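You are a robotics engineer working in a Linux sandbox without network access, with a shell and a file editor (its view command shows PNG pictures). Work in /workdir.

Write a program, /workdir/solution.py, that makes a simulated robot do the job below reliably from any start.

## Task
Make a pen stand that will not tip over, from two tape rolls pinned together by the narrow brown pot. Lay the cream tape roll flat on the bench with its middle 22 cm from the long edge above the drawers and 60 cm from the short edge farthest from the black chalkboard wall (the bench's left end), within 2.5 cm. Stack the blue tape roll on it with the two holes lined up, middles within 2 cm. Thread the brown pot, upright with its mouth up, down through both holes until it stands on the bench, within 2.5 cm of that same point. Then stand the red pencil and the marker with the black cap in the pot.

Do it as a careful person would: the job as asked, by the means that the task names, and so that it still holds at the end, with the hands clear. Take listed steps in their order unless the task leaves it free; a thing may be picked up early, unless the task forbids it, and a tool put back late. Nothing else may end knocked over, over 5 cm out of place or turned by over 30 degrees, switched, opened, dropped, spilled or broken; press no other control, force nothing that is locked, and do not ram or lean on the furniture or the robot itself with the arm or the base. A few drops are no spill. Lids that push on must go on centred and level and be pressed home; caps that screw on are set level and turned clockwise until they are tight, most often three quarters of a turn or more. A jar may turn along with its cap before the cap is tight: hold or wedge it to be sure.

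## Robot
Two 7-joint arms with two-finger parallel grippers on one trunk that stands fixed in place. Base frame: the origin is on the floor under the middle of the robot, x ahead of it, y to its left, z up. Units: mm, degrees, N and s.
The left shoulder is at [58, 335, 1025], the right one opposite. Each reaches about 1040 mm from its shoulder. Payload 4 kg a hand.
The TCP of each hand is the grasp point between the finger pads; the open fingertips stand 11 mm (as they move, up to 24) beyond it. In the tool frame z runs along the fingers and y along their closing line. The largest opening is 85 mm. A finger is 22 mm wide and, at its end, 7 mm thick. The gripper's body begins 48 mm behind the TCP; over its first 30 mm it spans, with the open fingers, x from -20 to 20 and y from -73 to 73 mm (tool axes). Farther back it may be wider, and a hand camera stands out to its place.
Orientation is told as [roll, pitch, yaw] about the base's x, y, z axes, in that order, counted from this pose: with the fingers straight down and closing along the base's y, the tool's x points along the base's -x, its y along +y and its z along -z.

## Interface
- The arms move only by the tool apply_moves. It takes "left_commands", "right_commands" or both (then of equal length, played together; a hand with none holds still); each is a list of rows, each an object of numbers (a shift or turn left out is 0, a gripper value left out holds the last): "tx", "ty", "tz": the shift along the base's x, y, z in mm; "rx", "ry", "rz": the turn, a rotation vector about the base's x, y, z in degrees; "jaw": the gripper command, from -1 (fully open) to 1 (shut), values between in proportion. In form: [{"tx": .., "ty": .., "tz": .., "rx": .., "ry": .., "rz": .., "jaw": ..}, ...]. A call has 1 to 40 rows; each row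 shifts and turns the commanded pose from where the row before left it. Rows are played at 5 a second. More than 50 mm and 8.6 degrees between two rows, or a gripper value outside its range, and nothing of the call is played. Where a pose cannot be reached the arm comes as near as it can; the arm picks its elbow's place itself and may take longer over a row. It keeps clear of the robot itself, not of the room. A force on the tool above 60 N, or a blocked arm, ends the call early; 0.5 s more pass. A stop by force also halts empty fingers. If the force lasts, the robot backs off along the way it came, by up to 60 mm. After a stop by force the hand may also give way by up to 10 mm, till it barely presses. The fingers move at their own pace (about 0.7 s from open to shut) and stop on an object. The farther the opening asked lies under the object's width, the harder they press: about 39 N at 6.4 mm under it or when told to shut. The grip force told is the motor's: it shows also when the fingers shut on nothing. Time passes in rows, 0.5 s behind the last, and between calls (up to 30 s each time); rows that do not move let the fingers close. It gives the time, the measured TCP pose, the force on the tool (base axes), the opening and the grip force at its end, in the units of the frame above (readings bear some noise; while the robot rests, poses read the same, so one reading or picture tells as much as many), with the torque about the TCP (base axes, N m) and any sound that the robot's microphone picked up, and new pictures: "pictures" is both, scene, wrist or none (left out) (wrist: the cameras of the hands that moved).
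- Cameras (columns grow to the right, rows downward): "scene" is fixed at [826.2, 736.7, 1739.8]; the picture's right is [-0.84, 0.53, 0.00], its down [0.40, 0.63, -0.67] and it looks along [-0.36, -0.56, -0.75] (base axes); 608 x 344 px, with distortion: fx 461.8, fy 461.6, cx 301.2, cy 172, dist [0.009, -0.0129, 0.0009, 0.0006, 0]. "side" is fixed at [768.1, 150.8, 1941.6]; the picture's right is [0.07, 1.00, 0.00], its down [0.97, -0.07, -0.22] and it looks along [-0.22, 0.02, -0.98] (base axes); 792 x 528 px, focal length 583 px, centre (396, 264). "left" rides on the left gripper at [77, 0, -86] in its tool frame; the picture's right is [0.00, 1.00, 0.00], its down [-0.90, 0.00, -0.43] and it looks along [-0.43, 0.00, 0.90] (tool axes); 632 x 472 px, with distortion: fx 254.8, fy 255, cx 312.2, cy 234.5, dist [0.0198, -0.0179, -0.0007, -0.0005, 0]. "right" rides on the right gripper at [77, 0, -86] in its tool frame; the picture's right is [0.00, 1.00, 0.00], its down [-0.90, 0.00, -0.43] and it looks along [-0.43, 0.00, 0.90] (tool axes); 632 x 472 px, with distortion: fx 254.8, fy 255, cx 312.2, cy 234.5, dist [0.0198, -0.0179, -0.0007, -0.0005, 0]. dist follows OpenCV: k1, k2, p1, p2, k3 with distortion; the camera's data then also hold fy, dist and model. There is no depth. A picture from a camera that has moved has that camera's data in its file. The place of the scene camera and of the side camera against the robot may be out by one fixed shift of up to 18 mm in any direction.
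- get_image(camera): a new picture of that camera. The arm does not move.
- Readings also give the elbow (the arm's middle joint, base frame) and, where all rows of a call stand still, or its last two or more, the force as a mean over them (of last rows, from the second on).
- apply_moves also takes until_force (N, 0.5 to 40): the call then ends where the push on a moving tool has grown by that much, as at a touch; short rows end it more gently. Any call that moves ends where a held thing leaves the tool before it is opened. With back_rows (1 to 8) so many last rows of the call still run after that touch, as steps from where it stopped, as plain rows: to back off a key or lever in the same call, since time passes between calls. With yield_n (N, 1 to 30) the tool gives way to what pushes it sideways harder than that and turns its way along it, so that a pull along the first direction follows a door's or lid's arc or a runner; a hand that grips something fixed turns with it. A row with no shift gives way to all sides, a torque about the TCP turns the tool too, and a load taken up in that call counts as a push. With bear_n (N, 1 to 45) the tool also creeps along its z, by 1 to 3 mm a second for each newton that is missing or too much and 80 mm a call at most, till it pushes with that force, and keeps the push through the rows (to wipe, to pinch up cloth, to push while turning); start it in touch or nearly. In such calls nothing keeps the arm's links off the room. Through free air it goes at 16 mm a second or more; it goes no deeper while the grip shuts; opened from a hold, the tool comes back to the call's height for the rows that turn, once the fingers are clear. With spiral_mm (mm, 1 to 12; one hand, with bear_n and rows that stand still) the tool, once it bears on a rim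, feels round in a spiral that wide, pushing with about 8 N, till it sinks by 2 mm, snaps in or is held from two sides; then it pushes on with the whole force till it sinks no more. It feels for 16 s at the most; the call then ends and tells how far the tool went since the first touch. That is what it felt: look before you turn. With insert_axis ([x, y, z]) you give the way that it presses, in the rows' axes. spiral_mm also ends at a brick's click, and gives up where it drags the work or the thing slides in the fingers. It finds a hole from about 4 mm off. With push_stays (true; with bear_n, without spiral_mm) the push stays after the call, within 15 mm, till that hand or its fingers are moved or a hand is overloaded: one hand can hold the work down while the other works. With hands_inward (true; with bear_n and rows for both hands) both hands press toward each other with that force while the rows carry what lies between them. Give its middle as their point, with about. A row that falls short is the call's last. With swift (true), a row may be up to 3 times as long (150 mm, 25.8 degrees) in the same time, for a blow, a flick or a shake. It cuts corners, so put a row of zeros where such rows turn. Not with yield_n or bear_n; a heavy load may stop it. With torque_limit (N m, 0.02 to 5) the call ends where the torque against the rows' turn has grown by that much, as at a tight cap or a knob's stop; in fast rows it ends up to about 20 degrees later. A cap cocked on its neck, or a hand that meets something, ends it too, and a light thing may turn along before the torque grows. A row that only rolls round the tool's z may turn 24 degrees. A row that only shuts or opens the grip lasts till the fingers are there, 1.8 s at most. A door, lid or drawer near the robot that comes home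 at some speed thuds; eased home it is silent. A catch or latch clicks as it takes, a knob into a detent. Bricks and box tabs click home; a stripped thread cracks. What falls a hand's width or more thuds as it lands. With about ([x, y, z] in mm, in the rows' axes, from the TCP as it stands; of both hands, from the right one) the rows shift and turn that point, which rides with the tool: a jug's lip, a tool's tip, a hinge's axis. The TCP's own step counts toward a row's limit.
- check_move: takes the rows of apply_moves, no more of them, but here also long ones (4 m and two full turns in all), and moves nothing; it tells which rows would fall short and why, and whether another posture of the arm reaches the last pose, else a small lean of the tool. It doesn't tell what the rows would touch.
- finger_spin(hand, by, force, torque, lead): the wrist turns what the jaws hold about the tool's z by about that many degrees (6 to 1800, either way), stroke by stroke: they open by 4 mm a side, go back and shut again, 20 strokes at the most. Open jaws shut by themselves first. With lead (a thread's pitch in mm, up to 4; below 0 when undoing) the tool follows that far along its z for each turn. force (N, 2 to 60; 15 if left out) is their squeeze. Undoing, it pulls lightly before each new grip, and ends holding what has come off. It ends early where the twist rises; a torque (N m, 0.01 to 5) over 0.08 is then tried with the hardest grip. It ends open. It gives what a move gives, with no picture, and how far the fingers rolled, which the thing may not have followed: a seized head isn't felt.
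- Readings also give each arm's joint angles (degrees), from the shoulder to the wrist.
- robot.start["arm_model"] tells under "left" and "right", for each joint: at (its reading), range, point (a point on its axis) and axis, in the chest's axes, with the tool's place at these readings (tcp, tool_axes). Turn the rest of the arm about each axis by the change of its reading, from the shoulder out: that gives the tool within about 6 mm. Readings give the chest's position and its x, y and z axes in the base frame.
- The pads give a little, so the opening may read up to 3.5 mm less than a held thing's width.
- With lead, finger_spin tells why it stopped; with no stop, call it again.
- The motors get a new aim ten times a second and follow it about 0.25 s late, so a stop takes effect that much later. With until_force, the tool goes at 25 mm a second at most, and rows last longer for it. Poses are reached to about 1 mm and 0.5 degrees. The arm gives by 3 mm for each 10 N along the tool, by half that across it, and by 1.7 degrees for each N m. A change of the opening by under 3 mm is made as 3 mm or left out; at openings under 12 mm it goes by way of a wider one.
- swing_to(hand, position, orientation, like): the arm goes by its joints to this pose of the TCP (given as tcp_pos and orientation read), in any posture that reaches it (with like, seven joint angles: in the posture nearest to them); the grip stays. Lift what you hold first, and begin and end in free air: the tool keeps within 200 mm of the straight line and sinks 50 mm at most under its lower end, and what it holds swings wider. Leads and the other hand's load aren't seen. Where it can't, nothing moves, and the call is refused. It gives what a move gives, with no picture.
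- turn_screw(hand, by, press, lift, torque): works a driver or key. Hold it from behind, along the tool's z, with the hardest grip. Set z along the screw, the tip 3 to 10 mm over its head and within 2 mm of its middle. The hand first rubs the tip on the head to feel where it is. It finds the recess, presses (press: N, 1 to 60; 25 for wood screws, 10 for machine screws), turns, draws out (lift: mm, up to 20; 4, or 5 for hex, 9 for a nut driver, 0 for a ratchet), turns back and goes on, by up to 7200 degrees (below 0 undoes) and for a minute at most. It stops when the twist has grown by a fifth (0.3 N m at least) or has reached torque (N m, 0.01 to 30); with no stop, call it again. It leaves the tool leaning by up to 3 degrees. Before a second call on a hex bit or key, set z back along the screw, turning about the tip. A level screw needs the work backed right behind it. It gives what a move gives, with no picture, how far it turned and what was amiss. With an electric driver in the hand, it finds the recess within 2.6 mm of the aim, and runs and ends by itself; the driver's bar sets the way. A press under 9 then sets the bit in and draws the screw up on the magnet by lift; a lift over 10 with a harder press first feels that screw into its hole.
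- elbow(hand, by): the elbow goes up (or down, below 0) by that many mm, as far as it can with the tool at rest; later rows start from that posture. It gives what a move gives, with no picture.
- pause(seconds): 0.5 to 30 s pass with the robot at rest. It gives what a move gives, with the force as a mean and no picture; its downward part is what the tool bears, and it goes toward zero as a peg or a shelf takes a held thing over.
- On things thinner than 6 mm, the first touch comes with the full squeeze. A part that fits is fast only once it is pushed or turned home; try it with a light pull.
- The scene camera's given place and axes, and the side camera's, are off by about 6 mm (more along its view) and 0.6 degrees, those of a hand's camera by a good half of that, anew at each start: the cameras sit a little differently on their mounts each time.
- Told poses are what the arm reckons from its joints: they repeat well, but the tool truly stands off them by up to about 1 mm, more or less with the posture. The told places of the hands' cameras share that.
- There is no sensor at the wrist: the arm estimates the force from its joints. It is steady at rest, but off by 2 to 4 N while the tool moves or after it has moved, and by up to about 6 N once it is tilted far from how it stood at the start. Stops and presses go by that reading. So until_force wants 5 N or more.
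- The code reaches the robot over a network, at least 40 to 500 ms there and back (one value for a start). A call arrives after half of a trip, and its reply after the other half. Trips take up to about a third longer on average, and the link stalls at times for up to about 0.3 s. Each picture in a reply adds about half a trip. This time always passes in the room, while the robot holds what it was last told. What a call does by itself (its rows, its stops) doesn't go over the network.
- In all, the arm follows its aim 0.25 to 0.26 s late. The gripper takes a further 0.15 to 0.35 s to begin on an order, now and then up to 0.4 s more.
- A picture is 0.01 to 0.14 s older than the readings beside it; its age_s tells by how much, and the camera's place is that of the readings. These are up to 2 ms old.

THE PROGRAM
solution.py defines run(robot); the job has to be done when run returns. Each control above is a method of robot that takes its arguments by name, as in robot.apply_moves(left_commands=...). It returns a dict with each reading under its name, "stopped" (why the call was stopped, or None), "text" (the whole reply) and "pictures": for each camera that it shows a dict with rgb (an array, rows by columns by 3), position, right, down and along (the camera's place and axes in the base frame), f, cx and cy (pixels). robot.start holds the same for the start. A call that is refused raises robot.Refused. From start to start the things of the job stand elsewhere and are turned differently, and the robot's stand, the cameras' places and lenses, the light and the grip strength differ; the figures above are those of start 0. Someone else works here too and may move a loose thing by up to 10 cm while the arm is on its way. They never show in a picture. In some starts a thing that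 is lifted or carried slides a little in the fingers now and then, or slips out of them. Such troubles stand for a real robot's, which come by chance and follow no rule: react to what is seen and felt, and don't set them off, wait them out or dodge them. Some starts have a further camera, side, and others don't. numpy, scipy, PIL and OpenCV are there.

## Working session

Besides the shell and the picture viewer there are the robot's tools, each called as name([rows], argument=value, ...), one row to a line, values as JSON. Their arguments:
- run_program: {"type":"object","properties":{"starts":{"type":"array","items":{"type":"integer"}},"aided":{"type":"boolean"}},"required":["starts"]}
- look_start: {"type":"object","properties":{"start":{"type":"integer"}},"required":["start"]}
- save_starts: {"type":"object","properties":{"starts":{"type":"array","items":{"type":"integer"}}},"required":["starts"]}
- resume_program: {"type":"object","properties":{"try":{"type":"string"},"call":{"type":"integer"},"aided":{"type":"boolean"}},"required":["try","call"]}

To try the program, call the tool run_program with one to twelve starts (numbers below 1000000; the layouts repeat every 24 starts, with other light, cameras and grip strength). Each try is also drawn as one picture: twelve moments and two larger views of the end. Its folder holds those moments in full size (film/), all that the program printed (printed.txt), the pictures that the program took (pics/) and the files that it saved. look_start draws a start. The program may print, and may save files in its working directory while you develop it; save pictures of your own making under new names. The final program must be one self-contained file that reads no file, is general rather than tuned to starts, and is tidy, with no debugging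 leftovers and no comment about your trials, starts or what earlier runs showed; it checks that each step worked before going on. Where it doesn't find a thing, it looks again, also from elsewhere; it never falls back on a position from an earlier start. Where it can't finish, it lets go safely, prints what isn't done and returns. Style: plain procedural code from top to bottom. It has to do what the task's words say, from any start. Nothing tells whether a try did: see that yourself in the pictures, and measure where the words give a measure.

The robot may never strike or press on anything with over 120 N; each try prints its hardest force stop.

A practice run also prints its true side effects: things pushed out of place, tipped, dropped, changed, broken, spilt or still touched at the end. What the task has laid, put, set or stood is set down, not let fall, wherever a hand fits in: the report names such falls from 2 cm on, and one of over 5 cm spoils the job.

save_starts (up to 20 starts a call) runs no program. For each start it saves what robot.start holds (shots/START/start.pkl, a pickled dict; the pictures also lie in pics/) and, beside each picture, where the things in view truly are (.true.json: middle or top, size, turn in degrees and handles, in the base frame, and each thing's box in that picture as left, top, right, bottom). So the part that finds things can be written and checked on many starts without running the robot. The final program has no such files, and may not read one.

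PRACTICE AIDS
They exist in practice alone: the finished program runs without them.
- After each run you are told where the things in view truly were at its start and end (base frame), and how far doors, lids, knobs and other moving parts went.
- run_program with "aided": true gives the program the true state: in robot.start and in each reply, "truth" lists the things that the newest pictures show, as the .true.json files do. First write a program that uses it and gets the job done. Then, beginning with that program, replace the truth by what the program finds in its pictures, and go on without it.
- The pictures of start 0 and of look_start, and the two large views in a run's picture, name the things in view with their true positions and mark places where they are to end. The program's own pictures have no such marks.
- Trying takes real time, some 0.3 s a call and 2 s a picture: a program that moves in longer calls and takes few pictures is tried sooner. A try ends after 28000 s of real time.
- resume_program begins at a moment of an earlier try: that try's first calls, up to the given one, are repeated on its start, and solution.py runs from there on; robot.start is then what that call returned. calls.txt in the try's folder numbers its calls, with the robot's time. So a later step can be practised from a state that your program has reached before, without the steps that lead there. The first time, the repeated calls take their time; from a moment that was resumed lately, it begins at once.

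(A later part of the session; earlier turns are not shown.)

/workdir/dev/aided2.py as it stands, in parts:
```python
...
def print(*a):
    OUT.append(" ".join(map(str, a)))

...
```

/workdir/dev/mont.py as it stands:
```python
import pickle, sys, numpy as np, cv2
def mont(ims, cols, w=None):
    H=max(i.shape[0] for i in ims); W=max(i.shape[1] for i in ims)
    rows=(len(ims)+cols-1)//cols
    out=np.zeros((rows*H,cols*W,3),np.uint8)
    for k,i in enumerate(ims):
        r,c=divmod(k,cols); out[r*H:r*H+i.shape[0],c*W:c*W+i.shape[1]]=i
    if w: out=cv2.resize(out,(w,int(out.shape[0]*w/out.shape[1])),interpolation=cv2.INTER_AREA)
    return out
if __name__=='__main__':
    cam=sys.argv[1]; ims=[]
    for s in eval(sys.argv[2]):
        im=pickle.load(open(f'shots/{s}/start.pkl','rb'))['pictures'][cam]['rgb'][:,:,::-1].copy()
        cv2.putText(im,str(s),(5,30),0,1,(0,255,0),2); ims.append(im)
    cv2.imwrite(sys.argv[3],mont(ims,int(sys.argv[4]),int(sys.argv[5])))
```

run_program(starts=[7,8,9,10,11,12,13,14,15,16], aided=true)

```text
start 7: the program ran to its end; ended at 202 s after 122 calls; force stops 0; side effects: none; picture: runs/006_start7/film.png
truly, at the start (base frame, mm): masking tape middle [627.0, 212.0, 862.0], turned 79.0 degrees; packing bench top [862.0, -320.0, 850.0], turned -90.0 degrees; masking tape middle [747.0, -166.0, 862.0], turned 153.0 degrees; brush pot middle [779.0, 47.0, 900.0], turned -10.0 degrees; pencil middle [477.0, 66.0, 854.0], turned 108.0 degrees; brush pot top [779.0, 47.0, 854.0], turned -10.0 degrees; marker middle [532.0, -86.0, 858.0], turned -90.0 degrees; marker cap middle [532.0, -32.0, 858.0], turned -90.0 degrees
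truly, at the end (base frame, mm): masking tape middle [664.0, 1.0, 862.0], turned 64.0 degrees; packing bench top [862.0, -320.0, 850.0], turned -90.0 degrees; masking tape middle [662.0, -1.0, 887.0], turned 170.0 degrees; brush pot middle [662.0, 1.0, 900.0], turned -16.0 degrees; pencil middle [681.0, -9.0, 939.0], turned 134.0 degrees; brush pot top [662.0, 1.0, 854.0], turned -16.0 degrees; marker middle [654.0, -1.0, 918.0], turned 29.0 degrees; marker cap middle [654.0, -1.0, 972.0], turned 29.0 degrees; middle bench drawer middle [649.0, -320.0, 730.0], slid to 0.0 (shut 0.0, open 360.0); left bench drawer middle [649.0, 227.0, 730.0], slid to 0.0 (shut 0.0, open 360.0)
truly, parts that move: left bench drawer slides from 0 (shut) to 360 (open) mm: 0 at the start, 0 to 0 on the way, 0 at the end; middle bench drawer slides from 0 (shut) to 360 (open) mm: 0 at the start, 0 to 0 on the way, 0 at the end; desk fan speed dial turns from 0 (shut) to 120 (open) degrees: 0 at the start, 0 to 0 on the way, 0 at the end

start 8: the program ran to its end; ended at 205 s after 122 calls; force stops 0; side effects: none; picture: runs/006_start8/film.png
truly, at the start (base frame, mm): masking tape middle [633.0, 41.0, 862.0], turned -115.0 degrees; packing bench top [862.0, -320.0, 850.0], turned -90.0 degrees; masking tape middle [669.0, -222.0, 862.0], turned 150.0 degrees; brush pot middle [830.0, -8.0, 900.0], turned -36.0 degrees; pencil middle [633.0, 262.0, 854.0], turned -123.0 degrees; brush pot top [830.0, -8.0, 854.0], turned -36.0 degrees; marker middle [532.0, -86.0, 858.0], turned -90.0 degrees; marker cap middle [532.0, -32.0, 858.0], turned -90.0 degrees
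truly, at the end (base frame, mm): masking tape middle [663.0, 1.0, 862.0], turned -117.0 degrees; packing bench top [862.0, -320.0, 850.0], turned -90.0 degrees; masking tape middle [662.0, -2.0, 887.0], turned 171.0 degrees; brush pot middle [663.0, 0.0, 900.0], turned -31.0 degrees; pencil middle [681.0, 9.0, 938.0], turned -143.0 degrees; brush pot top [663.0, 0.0, 854.0], turned -31.0 degrees; marker middle [655.0, -2.0, 918.0], turned 28.0 degrees; marker cap middle [655.0, -2.0, 972.0], turned 28.0 degrees; middle bench drawer middle [649.0, -320.0, 730.0], slid to 0.0 (shut 0.0, open 360.0); left bench drawer middle [649.0, 227.0, 730.0], slid to 0.0 (shut 0.0, open 360.0)
truly, parts that move: left bench drawer slides from 0 (shut) to 360 (open) mm: 0 at the start, 0 to 0 on the way, 0 at the end; middle bench drawer slides from 0 (shut) to 360 (open) mm: 0 at the start, 0 to 0 on the way, 0 at the end

start 9: the program ran to its end; ended at 229 s after 129 calls; force stops 0; side effects: none; picture: runs/006_start9/film.png
truly, at the start (base frame, mm): masking tape middle [587.0, 195.0, 862.0], turned -105.0 degrees; packing bench top [812.0, -320.0, 850.0], turned -90.0 degrees; masking tape middle [615.0, -185.0, 862.0], turned -45.0 degrees; brush pot middle [753.0, 28.0, 900.0], turned 120.0 degrees; pencil middle [402.0, 206.0, 854.0], turned -93.0 degrees; brush pot top [753.0, 28.0, 854.0], turned 120.0 degrees; marker middle [482.0, -86.0, 858.0], turned -90.0 degrees; marker cap middle [482.0, -32.0, 858.0], turned -90.0 degrees; left bench drawer middle [599.0, 227.0, 730.0], slid to 0.0 (shut 0.0, open 360.0)
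truly, at the end (base frame, mm): masking tape middle [613.0, 1.0, 862.0], turned -122.0 degrees; packing bench top [812.0, -320.0, 850.0], turned -90.0 degrees; masking tape middle [612.0, 0.0, 887.0], turned -29.0 degrees; brush pot middle [614.0, 0.0, 900.0], turned 113.0 degrees; pencil middle [628.0, -8.0, 934.0], turned -51.0 degrees; brush pot top [614.0, 0.0, 854.0], turned 113.0 degrees; marker middle [605.0, 0.0, 918.0], turned 31.0 degrees; marker cap middle [605.0, 0.0, 972.0], turned 31.0 degrees; middle bench drawer middle [599.0, -320.0, 730.0], slid to 0.0 (shut 0.0, open 360.0); left bench drawer middle [599.0, 227.0, 730.0], slid to 0.0 (shut 0.0, open 360.0)
truly, parts that move: left bench drawer slides from 0 (shut) to 360 (open) mm: 0 at the start, 0 to 0 on the way, 0 at the end; middle bench drawer slides from 0 (shut) to 360 (open) mm: 0 at the start, 0 to 0 on the way, 0 at the end; desk fan speed dial turns from 0 (shut) to 120 (open) degrees: 0 at the start, 0 to 0 on the way, 0 at the end

start 10: the program ran to its end; ended at 191 s after 122 calls; force stops 0; side effects: none; picture: runs/006_start10/film.png
truly, at the start (base frame, mm): masking tape middle [667.0, 22.0, 862.0], turned 9.0 degrees; packing bench top [862.0, -370.0, 850.0], turned -90.0 degrees; masking tape middle [640.0, -212.0, 862.0], turned -147.0 degrees; brush pot middle [840.0, -175.0, 900.0], turned 59.0 degrees; pencil middle [573.0, 154.0, 854.0], turned 179.0 degrees; brush pot top [840.0, -175.0, 854.0], turned 59.0 degrees; marker middle [532.0, -136.0, 858.0], turned -90.0 degrees; marker cap middle [532.0, -82.0, 858.0], turned -90.0 degrees; middle bench drawer middle [649.0, -370.0, 730.0], slid to 0.0 (shut 0.0, open 360.0); left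 bench drawer middle [649.0, 177.0, 730.0], slid to 0.0 (shut 0.0, open 360.0)
truly, at the end (base frame, mm): masking tape middle [661.0, -49.0, 862.0], turned 1.0 degrees; packing bench top [862.0, -370.0, 850.0], turned -90.0 degrees; masking tape middle [662.0, -51.0, 887.0], turned -133.0 degrees; brush pot middle [662.0, -50.0, 900.0], turned 73.0 degrees; pencil middle [682.0, -45.0, 939.0], turned -159.0 degrees; brush pot top [662.0, -50.0, 854.0], turned 73.0 degrees; marker middle [655.0, -51.0, 918.0], turned 26.0 degrees; marker cap middle [655.0, -51.0, 972.0], turned 26.0 degrees; middle bench drawer middle [649.0, -370.0, 730.0], slid to 0.0 (shut 0.0, open 360.0); left bench drawer middle [649.0, 177.0, 730.0], slid to 0.0 (shut 0.0, open 360.0)
truly, parts that move: middle bench drawer slides from 0 (shut) to 360 (open) mm: 0 at the start, 0 to 0 on the way, 0 at the end; left bench drawer slides from 0 (shut) to 360 (open) mm: 0 at the start, 0 to 0 on the way, 0 at the end

start 11: the program ran to its end; ended at 213 s after 122 calls; force stops 0; side effects: none; picture: runs/006_start11/film.png
truly, at the start (base frame, mm): masking tape middle [831.0, 238.0, 862.0], turned -49.0 degrees; packing bench top [912.0, -270.0, 850.0], turned -90.0 degrees; masking tape middle [839.0, -136.0, 862.0], turned -169.0 degrees; brush pot middle [897.0, 93.0, 900.0], turned 80.0 degrees; pencil middle [556.0, 254.0, 854.0], turned 33.0 degrees; brush pot top [897.0, 93.0, 854.0], turned 80.0 degrees; marker middle [582.0, -36.0, 858.0], turned -90.0 degrees; marker cap middle [583.0, 18.0, 858.0], turned -90.0 degrees
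truly, at the end (base frame, mm): masking tape middle [713.0, 51.0, 862.0], turned -65.0 degrees; packing bench top [912.0, -270.0, 850.0], turned -90.0 degrees; masking tape middle [712.0, 49.0, 887.0], turned -151.0 degrees; brush pot middle [712.0, 49.0, 900.0], turned 73.0 degrees; pencil middle [724.0, 50.0, 940.0], turned 179.0 degrees; brush pot top [712.0, 49.0, 854.0], turned 73.0 degrees; marker middle [705.0, 52.0, 918.0], turned 31.0 degrees; marker cap middle [705.0, 52.0, 972.0], turned 31.0 degrees; middle bench drawer middle [699.0, -270.0, 730.0], slid to 0.0 (shut 0.0, open 360.0); left bench drawer middle [699.0, 277.0, 730.0], slid to 0.0 (shut 0.0, open 360.0)
truly, parts that move: left bench drawer slides from 0 (shut) to 360 (open) mm: 0 at the start, 0 to 0 on the way, 0 at the end; middle bench drawer slides from 0 (shut) to 360 (open) mm: 0 at the start, 0 to 0 on the way, 0 at the end; desk fan speed dial turns from 0 (shut) to 120 (open) degrees: 0 at the start, 0 to 0 on the way, 0 at the end; desk fan vanes turns from 0 (shut) to 180 (open) degrees: 0 at the start, 0 to 0 on the way, 0 at the end; spray bottle trigger turns from 0 (shut) to 20 (open) degrees: -0 at the start, -0 to -0 on the way, -0 at the end

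start 12: the program ran to its end; ended at 205 s after 122 calls; force stops 0; side effects: brush pot tipped; picture: runs/006_start12/film.png
truly, at the start (base frame, mm): masking tape middle [677.0, 13.0, 862.0], turned -158.0 degrees; packing bench top [862.0, -370.0, 850.0], turned -90.0 degrees; masking tape middle [767.0, -213.0, 862.0], turned -176.0 degrees; brush pot middle [847.0, -46.0, 900.0], turned 167.0 degrees; pencil middle [500.0, 85.0, 854.0], turned 13.0 degrees; brush pot top [847.0, -46.0, 854.0], turned 167.0 degrees; marker middle [532.0, -136.0, 858.0], turned -90.0 degrees; marker cap middle [532.0, -82.0, 858.0], turned -90.0 degrees; left bench drawer middle [649.0, 177.0, 730.0], slid to 0.0 (shut 0.0, open 360.0)
truly, at the end (base frame, mm): masking tape middle [662.0, -51.0, 862.0], turned -163.0 degrees; packing bench top [862.0, -370.0, 850.0], turned -90.0 degrees; masking tape middle [663.0, -52.0, 887.0], turned -160.0 degrees; brush pot middle [880.0, -118.0, 879.0], turned -159.0 degrees; pencil middle [671.0, -51.0, 936.0], turned 104.0 degrees; brush pot top [861.0, -76.0, 877.0], turned -159.0 degrees; marker middle [654.0, -51.0, 914.0], turned 25.0 degrees; marker cap middle [654.0, -51.0, 968.0], turned 25.0 degrees; middle bench drawer middle [649.0, -370.0, 730.0], slid to 0.0 (shut 0.0, open 360.0); left bench drawer middle [649.0, 177.0, 730.0], slid to 0.0 (shut 0.0, open 360.0)
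truly, parts that move: left bench drawer slides from 0 (shut) to 360 (open) mm: 0 at the start, 0 to 0 on the way, 0 at the end; middle bench drawer slides from 0 (shut) to 360 (open) mm: 0 at the start, 0 to 0 on the way, 0 at the end; desk fan speed dial turns from 0 (shut) to 120 (open) degrees: 0 at the start, 0 to 0 on the way, 0 at the end; spray bottle trigger turns from 0 (shut) to 20 (open) degrees: -0 at the start, -0 to -0 on the way, -0 at the end

start 13: the program ran to its end; ended at 213 s after 122 calls; force stops 0; side effects: none; picture: runs/006_start13/film.png
truly, at the start (base frame, mm): masking tape middle [738.0, 72.0, 862.0], turned 116.0 degrees; packing bench top [862.0, -320.0, 850.0], turned -90.0 degrees; masking tape middle [694.0, -182.0, 862.0], turned -92.0 degrees; brush pot middle [868.0, -112.0, 900.0], turned -15.0 degrees; pencil middle [474.0, 278.0, 854.0], turned -94.0 degrees; brush pot top [868.0, -112.0, 854.0], turned -15.0 degrees; marker middle [532.0, -86.0, 858.0], turned -90.0 degrees; marker cap middle [532.0, -32.0, 858.0], turned -90.0 degrees; left bench drawer middle [649.0, 227.0, 730.0], slid to 0.0 (shut 0.0, open 360.0)
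truly, at the end (base frame, mm): masking tape middle [662.0, 1.0, 862.0], turned 107.0 degrees; packing bench top [862.0, -320.0, 850.0], turned -90.0 degrees; masking tape middle [663.0, -2.0, 887.0], turned -75.0 degrees; brush pot middle [663.0, 0.0, 900.0], turned -1.0 degrees; pencil middle [673.0, -12.0, 934.0], turned -77.0 degrees; brush pot top [663.0, 0.0, 854.0], turned -1.0 degrees; marker middle [657.0, 10.0, 919.0], turned 30.0 degrees; marker cap middle [659.0, 21.0, 972.0], turned 30.0 degrees; middle bench drawer middle [649.0, -320.0, 730.0], slid to 0.0 (shut 0.0, open 360.0); left bench drawer middle [649.0, 227.0, 730.0], slid to 0.0 (shut 0.0, open 360.0)
truly, parts that move: left bench drawer slides from 0 (shut) to 360 (open) mm: 0 at the start, 0 to 0 on the way, 0 at the end; middle bench drawer slides from 0 (shut) to 360 (open) mm: 0 at the start, 0 to 0 on the way, 0 at the end; desk fan speed dial turns from 0 (shut) to 120 (open) degrees: 0 at the start, 0 to 0 on the way, 0 at the end

start 14: the program ran to its end; ended at 234 s after 129 calls; force stops 0; side effects: none; picture: runs/006_start14/film.png
truly, at the start (base frame, mm): masking tape middle [766.0, 29.0, 862.0], turned 35.0 degrees; packing bench top [912.0, -370.0, 850.0], turned -90.0 degrees; masking tape middle [837.0, -264.0, 862.0], turned 11.0 degrees; brush pot middle [911.0, -133.0, 900.0], turned -87.0 degrees; pencil middle [539.0, 270.0, 854.0], turned -75.0 degrees; brush pot top [911.0, -133.0, 854.0], turned -87.0 degrees; marker middle [582.0, -136.0, 858.0], turned -90.0 degrees; marker cap middle [582.0, -82.0, 858.0], turned -90.0 degrees
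truly, at the end (base frame, mm): masking tape middle [711.0, -48.0, 862.0], turned 36.0 degrees; packing bench top [912.0, -370.0, 850.0], turned -90.0 degrees; masking tape middle [713.0, -51.0, 887.0], turned 29.0 degrees; brush pot middle [712.0, -49.0, 900.0], turned -76.0 degrees; pencil middle [722.0, -50.0, 940.0], turned 170.0 degrees; brush pot top [712.0, -49.0, 854.0], turned -76.0 degrees; marker middle [704.0, -51.0, 918.0], turned 24.0 degrees; marker cap middle [704.0, -51.0, 972.0], turned 24.0 degrees; middle bench drawer middle [699.0, -370.0, 730.0], slid to 0.0 (shut 0.0, open 360.0); left bench drawer middle [699.0, 177.0, 730.0], slid to 0.0 (shut 0.0, open 360.0)
truly, parts that move: left bench drawer slides from 0 (shut) to 360 (open) mm: 0 at the start, 0 to 0 on the way, 0 at the end; middle bench drawer slides from 0 (shut) to 360 (open) mm: 0 at the start, 0 to 0 on the way, 0 at the end; desk fan speed dial turns from 0 (shut) to 120 (open) degrees: 0 at the start, 0 to 0 on the way, 0 at the end

start 15: the program ran to its end; ended at 195 s after 129 calls; force stops 0; side effects: none; picture: runs/006_start15/film.png
truly, at the start (base frame, mm): masking tape middle [727.0, 166.0, 862.0], turned -86.0 degrees; packing bench top [862.0, -320.0, 850.0], turned -90.0 degrees; masking tape middle [709.0, -161.0, 862.0], turned -167.0 degrees; brush pot middle [843.0, -23.0, 900.0], turned -63.0 degrees; pencil middle [512.0, 162.0, 854.0], turned -135.0 degrees; brush pot top [843.0, -23.0, 854.0], turned -63.0 degrees; marker middle [533.0, -86.0, 858.0], turned -90.0 degrees; marker cap middle [533.0, -32.0, 858.0], turned -90.0 degrees
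truly, at the end (base frame, mm): masking tape middle [663.0, 0.0, 862.0], turned -95.0 degrees; packing bench top [862.0, -320.0, 850.0], turned -90.0 degrees; masking tape middle [663.0, -1.0, 887.0], turned -153.0 degrees; brush pot middle [662.0, 0.0, 900.0], turned -55.0 degrees; pencil middle [659.0, 15.0, 933.0], turned -53.0 degrees; brush pot top [662.0, 0.0, 854.0], turned -55.0 degrees; marker middle [655.0, -1.0, 918.0], turned 29.0 degrees; marker cap middle [655.0, -1.0, 972.0], turned 29.0 degrees; middle bench drawer middle [649.0, -320.0, 730.0], slid to 0.0 (shut 0.0, open 360.0); left bench drawer middle [649.0, 227.0, 730.0], slid to 0.0 (shut 0.0, open 360.0)
truly, parts that move: left bench drawer slides from 0 (shut) to 360 (open) mm: 0 at the start, 0 to 0 on the way, 0 at the end; middle bench drawer slides from 0 (shut) to 360 (open) mm: 0 at the start, 0 to 0 on the way, 0 at the end; desk fan speed dial turns from 0 (shut) to 120 (open) degrees: 0 at the start, 0 to 0 on the way, 0 at the end; desk fan vanes turns from 0 (shut) to 180 (open) degrees: 0 at the start, 0 to 0 on the way, 0 at the end

start 16: the program ran to its end; ended at 208 s after 122 calls; force stops 0; side effects: none; picture: runs/006_start16/film.png
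truly, at the start (base frame, mm): masking tape middle [722.0, 207.0, 862.0], turned 3.0 degrees; packing bench top [912.0, -320.0, 850.0], turned -90.0 degrees; masking tape middle [711.0, -138.0, 862.0], turned -106.0 degrees; brush pot middle [841.0, -37.0, 900.0], turned -46.0 degrees; pencil middle [588.0, 196.0, 854.0], turned 97.0 degrees; brush pot top [841.0, -37.0, 854.0], turned -46.0 degrees; marker middle [582.0, -86.0, 858.0], turned -90.0 degrees; marker cap middle [582.0, -32.0, 858.0], turned -90.0 degrees
truly, at the end (base frame, mm): masking tape middle [712.0, 1.0, 862.0], turned -14.0 degrees; packing bench top [912.0, -320.0, 850.0], turned -90.0 degrees; masking tape middle [712.0, -1.0, 887.0], turned -95.0 degrees; brush pot middle [712.0, 0.0, 900.0], turned -40.0 degrees; pencil middle [734.0, -4.0, 939.0], turned 161.0 degrees; brush pot top [712.0, 0.0, 854.0], turned -40.0 degrees; marker middle [703.0, 0.0, 918.0], turned 27.0 degrees; marker cap middle [703.0, 0.0, 972.0], turned 27.0 degrees; middle bench drawer middle [699.0, -320.0, 730.0], slid to 0.0 (shut 0.0, open 360.0); left bench drawer middle [699.0, 227.0, 730.0], slid to 0.0 (shut 0.0, open 360.0)
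truly, parts that move: left bench drawer slides from 0 (shut) to 360 (open) mm: 0 at the start, 0 to 0 on the way, 0 at the end; middle bench drawer slides from 0 (shut) to 360 (open) mm: 0 at the start, 0 to 0 on the way, 0 at the end; desk fan speed dial turns from 0 (shut) to 120 (open) degrees: 0 at the start, 0 to 0 on the way, 0 at the end
```

```bash
cd /workdir; python3 dev/track.py runs/006_start{7,8,9,10,11,12,13,14,15,16} | cut -c1-200; grep -n "pot \|grip\|release" runs/006_start12/out.txt | sed -n 5,24p | sed "s/('masking[^)]*), //g; s/J \[[^]]*\]//" | cut -c1-170
```

```text
== runs/006_start7
18 ring carried 29.0 masking tape rel [-1. 46. 17.] -> [-0. 47. 20.] tilt 4 w 19.5 19.5 23.7 [663.0, -1.0, 905.0]
== runs/006_start8
== runs/006_start9
12 ring moving [('masking tape', [535.0, 220.0, 862.0]), ('masking tape', [615.0, -185.0, 862.0])]
13 ring moving [('masking tape', [535.0, 220.0, 862.0]), ('masking tape', [615.0, -185.0, 862.0])]
14 ring moving [('masking tape', [535.0, 220.0, 862.0]), ('masking tape', [615.0, -185.0, 862.0])]
== runs/006_start10
== runs/006_start11
115 pen in 198.2 pencil rel [-58.   1.  15.] -> [-47.  12.  34.] tilt 90 w 15.5 15.5 39.8 [724.0, 50.0, 940.0]
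== runs/006_start12
51 pot lift 78.4 STOP stopped in row 5 (right hand): the held thing left the tool; the commanded pose is now the measured 
52 pot lifted 78.4 brush pot rel [-17.   1.  30.] -> [-65.  78. 109.] tilt 88 w 59.1 0.0 23.1 [880.0, -118.0, 879.0]
53 pot carry 79.7 STOP stopped in row 1 (right hand): the held thing left the tool; the commanded pose is now the measured 
55 pot carried 83.3 brush pot rel [-17.   1.  30.] -> [-52.  83. 118.] tilt 88 w 59.1 0.0 22.8 [880.0, -118.0, 879.0]
56 pot carried 83.3 brush pot rel [-17.   1.  30.] -> [-52.  83. 118.] tilt 88 w 59.1 0.0 22.8 [880.0, -118.0, 879.0]
115 pen in 187.9 pencil rel [-59.   0.  16.] -> [-51.   9.  31.] tilt 90 w 15.7 15.7 28.5 [671.0, -51.0, 936.0]
== runs/006_start13
115 pen in 197.0 pencil rel [-58.  -0.  17.] -> [-50.  17.  14.] tilt 95 w 15.7 15.7 25.6 [661.0, -18.0, 937.0]
== runs/006_start14
12 ring moving [('masking tape', [704.0, -37.0, 862.0]), ('masking tape', [837.0, -264.0, 862.0])]
13 ring moving [('masking tape', [704.0, -37.0, 862.0]), ('masking tape', [837.0, -264.0, 862.0])]
14 ring moving [('masking tape', [704.0, -37.0, 862.0]), ('masking tape', [837.0, -264.0, 862.0])]
122 pen in 215.3 pencil rel [-58.   0.  17.] -> [-46.   7.  34.] tilt 90 w 15.6 15.6 39.3 [722.0, -50.0, 940.0]
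== runs/006_start15
12 ring moving [('masking tape', [700.0, 72.0, 862.0]), ('masking tape', [709.0, -161.0, 862.0])]
13 ring moving [('masking tape', [700.0, 72.0, 862.0]), ('masking tape', [709.0, -161.0, 862.0])]
14 ring moving [('masking tape', [700.0, 72.0, 862.0]), ('masking tape', [709.0, -161.0, 862.0])]
== runs/006_start16
18 ring carried 30.6 masking tape rel [-1. 45. 17.] -> [-2. 47. 18.] tilt 0 w 18.0 18.0 34.8 [712.0, 1.0, 908.0]
32:   look ring gripped right [('brush po', [847.0, -46.0, 900.0], 0), ('pencil', [500.0, 85.0, 854.0], 9), ('marker', [532.0, -136.0, 858.0], 90)]
39:release right t 59.2 F [-1.3, 1.9, -0.5] w 40.5 0.0 None
44:pot hover right t 68.5 err [ 0.6 -0.  -0.4] ang 0.3 F [0.1, 0.7, -0.9] w 85.3 0.0  None
45:   look pot hover right [('brush po', [847.0, -46.0, 900.0], 0), ('pencil', [500.0, 85.0, 854.0], 9), ('marker', [532.0, -136.0, 858.0], 90)]
46:pot above right t 70.2 err [-0.4 -0.1  0.3] ang 0.4 F [0.0, 0.8, -0.7] w 85.3 0.0  None
47:   look pot above right [('brush po', [847.0, -46.0, 900.0], 0), ('pencil', [500.0, 85.0, 854.0], 9), ('marker', [532.0, -136.0, 858.0], 90)]
48:pot down right t 73.4 err [-0.2  0.8 -0.4] ang 0.6 F [-0.7, 0.1, 0.0] w 85.3 0.1  None
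49:grip right t 75.4 F [-0.1, 0.4, -1.0] w 59.1 28.9 None
50:   look pot gripped right [('brush po', [847.0, -46.0, 900.0], 0), ('pencil', [500.0, 85.0, 854.0], 9), ('marker', [532.0, -136.0, 858.0], 90)]
51:pot lift right t 78.4 err [-0.1 -0.4  0.7] ang 0.3 F [-1.4, -0.4, -1.9] w 0.0 23.1  stopped in row 5 (right hand): the held thing left the tool; the commanded pose is 
52:   look pot lifted right [('brush po', [880.0, -118.0, 879.0], 88), ('pencil', [500.0, 85.0, 854.0], 9), ('marker', [532.0, -136.0, 858.0], 90)]
53:pot carry right t 79.7 err [1.672e+02 2.700e+00 1.000e-01] ang 4.9 F [1.0, 0.9, -0.9] w 0.0 23.5  stopped in row 1 (right hand): the held thing left the tool; the comm
55:   look pot carried right [('brush po', [880.0, -118.0, 879.0], 88), ('pencil', [500.0, 85.0, 854.0], 9), ('marker', [532.0, -136.0, 858.0], 90)]
56:   look pot carried left [('brush po', [880.0, -118.0, 879.0], 88), ('pencil', [500.0, 85.0, 854.0], 9), ('marker', [532.0, -136.0, 858.0], 90)]
57:pot lower right t 91.8 err [0.1 0.5 0.1] ang 0.2 F [-0.3, 0.6, -1.3] w 0.0 23.7  None
58:pot touch right t 93.5 err [ 0.6  0.1 -0.2] ang 0.3 F [-1.2, 0.6, -0.9] w 0.0 23.5  None
59:release right t 95.5 F [-1.2, 0.6, -0.8] w 84.8 0.1 None
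60:pot leave right t 97.2 err [-0.7 -0.4  0. ] ang 0.5 F [-0.3, 0.4, -2.2] w 84.8 0.0  None
61:   look pot check right [('brush po', [880.0, -118.0, 879.0], 88), ('pencil', [500.0, 85.0, 854.0], 9), ('marker', [532.0, -136.0, 858.0], 90)]
63:   look pot check left [('brush po', [880.0, -118.0, 879.0], 88), ('pencil', [500.0, 85.0, 854.0], 9), ('marker', [532.0, -136.0, 858.0], 90)]
```

```bash
cd /workdir; cat > dev/data.py <<'E'
import pickle, glob, json, numpy as np, cv2
def project(cam, P):
    d=np.asarray(P,float)-cam['position']
    z=d@cam['along']; x=d@cam['right']/z; y=d@cam['down']/z
    k1,k2,p1,p2,_=cam.get('dist',np.zeros(5)); r2=x*x+y*y; g=1+k1*r2+k2*r2*r2
    return np.stack([cam['cx']+cam['f']*(x*g+2*p1*x*y+p2*(r2+2*x*x)), cam['cy']+cam.get('fy',cam['f'])*(y*g+2*p2*x*y+p1*(r2+2*y*y))],-1)
def truth(things):
    out={}
    rings=[t for t in things if t['name']=='masking tape']
    for t in things:
        if 'centre' in t: out[t['name']]=t
        if t['name']=='packing bench': out['bench']=t
    out['rings']=rings
    return out
E
cat > dev/colstat.py <<'E'
import sys; sys.path.insert(0,'dev')
from data import *
rows={}
for run in sorted(glob.glob('runs/00[56]_start*')):
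    L=pickle.load(open(run+'/log.pkl','rb'))
    for tag,r in L:
        if tag!='survey' or 'taken' not in r: continue
        for c,cam in r['pictures'].items():
            T=truth(r['truth']); im=cv2.GaussianBlur(cam['rgb'].astype(np.float32),(0,0),0.7)+4
            lg=np.log(im); F=np.dstack([lg[...,0]-lg[...,1],lg[...,2]-lg[...,1],lg.mean(2)])
            def samp(P):
                uv=np.round(project(cam,P)).astype(int); ok=(uv[:,0]>0)&(uv[:,0]<im.shape[1])&(uv[:,1]>0)&(uv[:,1]<(275 if c!='scene' else 340))
                return F[uv[ok,1],uv[ok,0]]
            b=np.array(T['bench']['top']); rng=np.random.default_rng(0)
            W=samp(b+np.c_[rng.uniform(-400,0,3000),rng.uniform(0,700,3000),np.zeros(3000)]); w=np.median(W,0)
            rows.setdefault('woodabs',[]).append(w[None]); rows.setdefault('wood',[]).append(W-w)
            a=np.linspace(0,6.28,40); circ=np.c_[np.cos(a),np.sin(a),0*a]
            for t in T['rings']:
                n='cream' if t['centre'][1]>0 else 'blue'
                rows.setdefault(n,[]).append(samp(t['centre']+48.5*circ+[0,0,12.5])-w)
                v=cam['position']-t['centre']; v[2]=0; v/=np.linalg.norm(v)
                rows.setdefault(n+'side',[]).append(samp(t['centre']+56*circ[circ@v>0.8])-w)
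            if 'brush pot' in T:
                t=T['brush pot']; v=cam['position']-t['centre']; v[2]=0; v/=np.linalg.norm(v)
                rows.setdefault('pot',[]).append(samp(np.vstack([t['centre']+30*circ[circ@v>0.5]+[0,0,z] for z in (-35,0,35)]))-w)
                rows.setdefault('potin',[]).append(samp(t['centre']+15*circ+[0,0,50])-w)
E
cat >> dev/colstat.py <<'E'
            # thin things: take the most deviating sample across the line
            def thin(c,d,ss,key):
                n=np.array([-d[1],d[0],0]); o=[]
                for s in ss:
                    q=samp(c+s*d+np.arange(-8,9)[:,None]*n)-w
                    if len(q): o.append(q[np.argmax(key(q))])
                return np.array(o).reshape(-1,3)
            if 'pencil' in T and c!='scene':
                t=T['pencil']; y=np.radians(t['yaw']); rows.setdefault('pencil',[]).append(thin(np.array(t['centre']),np.array([np.cos(y),np.sin(y),0]),range(-55,56,10),lambda q:q[:,0]))
            if 'marker' in T and c!='scene':
                t=T['marker']; rows.setdefault('barrel',[]).append(samp(np.array(t['centre'])+np.arange(-55,25,4)[:,None]*[0,1,0])-w)
                rows.setdefault('cap',[]).append(samp(np.array(t['centre'])+np.arange(44,66,4)[:,None]*[0,1,0])-w)
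np.set_printoptions(precision=2,suppress=True)
for k,v in rows.items():
    v=np.vstack(v); p=np.percentile(v,[3,15,50,85,97],axis=0); print(f'{k:10s} u',p[:,0],'v',p[:,1],'l',p[:,2])
E
python3 dev/colstat.py
python3 - <<'E'
import pickle,cv2,sys
sys.path.insert(0,'/workdir/dev')
from mont import mont
ims=[]
for run,want in (('006_start12',[('survey','left'),('survey','right'),('pot lifted','right')]),('006_start13',[('pot carried','left'),('pen upright','right'),('pen upright','left'),('pen check','right'),('pen check','left'),('pot above','right')])):
    L=pickle.load(open(f'/workdir/runs/{run}/log.pkl','rb'))
    for tag,c in want:
        got=[r['pictures'][c] for t,r in L if t==tag and c in r.get('pictures',{})]
        ims.append(got[0 if c=='right' else -1]['rgb'][:,:,::-1])
cv2.imwrite('/workdir/dev/m1.png',mont(ims,3,1896))
E
```

```text
woodabs    u [0.14 0.17 0.19 0.23 0.27] v [-0.35 -0.32 -0.29 -0.24 -0.2 ] l [4.81 4.88 4.97 5.05 5.09]
wood       u [-0.24 -0.03  0.    0.03  0.09] v [-0.09 -0.04  0.    0.07  0.42] l [-0.88 -0.22  0.    0.11  0.32]
cream      u [-0.15 -0.14 -0.13 -0.04  0.02] v [-0.02  0.07  0.18  0.2   0.2 ] l [-0.37  0.04  0.37  0.43  0.46]
creamside  u [-0.13 -0.11 -0.08 -0.01  0.03] v [-0.05  0.01  0.13  0.16  0.18] l [-0.8  -0.49 -0.    0.2   0.39]
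blue       u [-0.65 -0.58 -0.45 -0.06  0.04] v [-0.06  0.19  0.77  0.86  0.89] l [-1.03 -0.45 -0.31 -0.09  0.07]
blueside   u [-0.58 -0.54 -0.44 -0.14 -0.01] v [0.08 0.4  0.7  0.81 0.87] l [-1.45 -1.27 -0.81 -0.42 -0.13]
pot        u [0.02 0.15 0.28 0.3  0.34] v [-0.27 -0.2  -0.13 -0.07  0.  ] l [-1.3  -1.09 -0.76 -0.5  -0.12]
potin      u [0.01 0.25 0.28 0.46 0.6 ] v [-0.39 -0.27 -0.09 -0.06  0.02] l [-2.27 -1.82 -0.94 -0.75  0.02]
pencil     u [0.06 0.6  0.69 0.78 0.98] v [0.03 0.07 0.1  0.15 0.19] l [-0.86 -0.68 -0.56 -0.45 -0.07]
barrel     u [-0.18 -0.17 -0.16 -0.15 -0.14] v [0.27 0.28 0.29 0.3  0.31] l [-0.28 -0.03  0.18  0.38  0.52]
cap        u [-0.17 -0.17 -0.15 -0.11 -0.01] v [0.12 0.27 0.3  0.32 0.33] l [-1.06 -1.01 -0.89 -0.45 -0.3 ]
```

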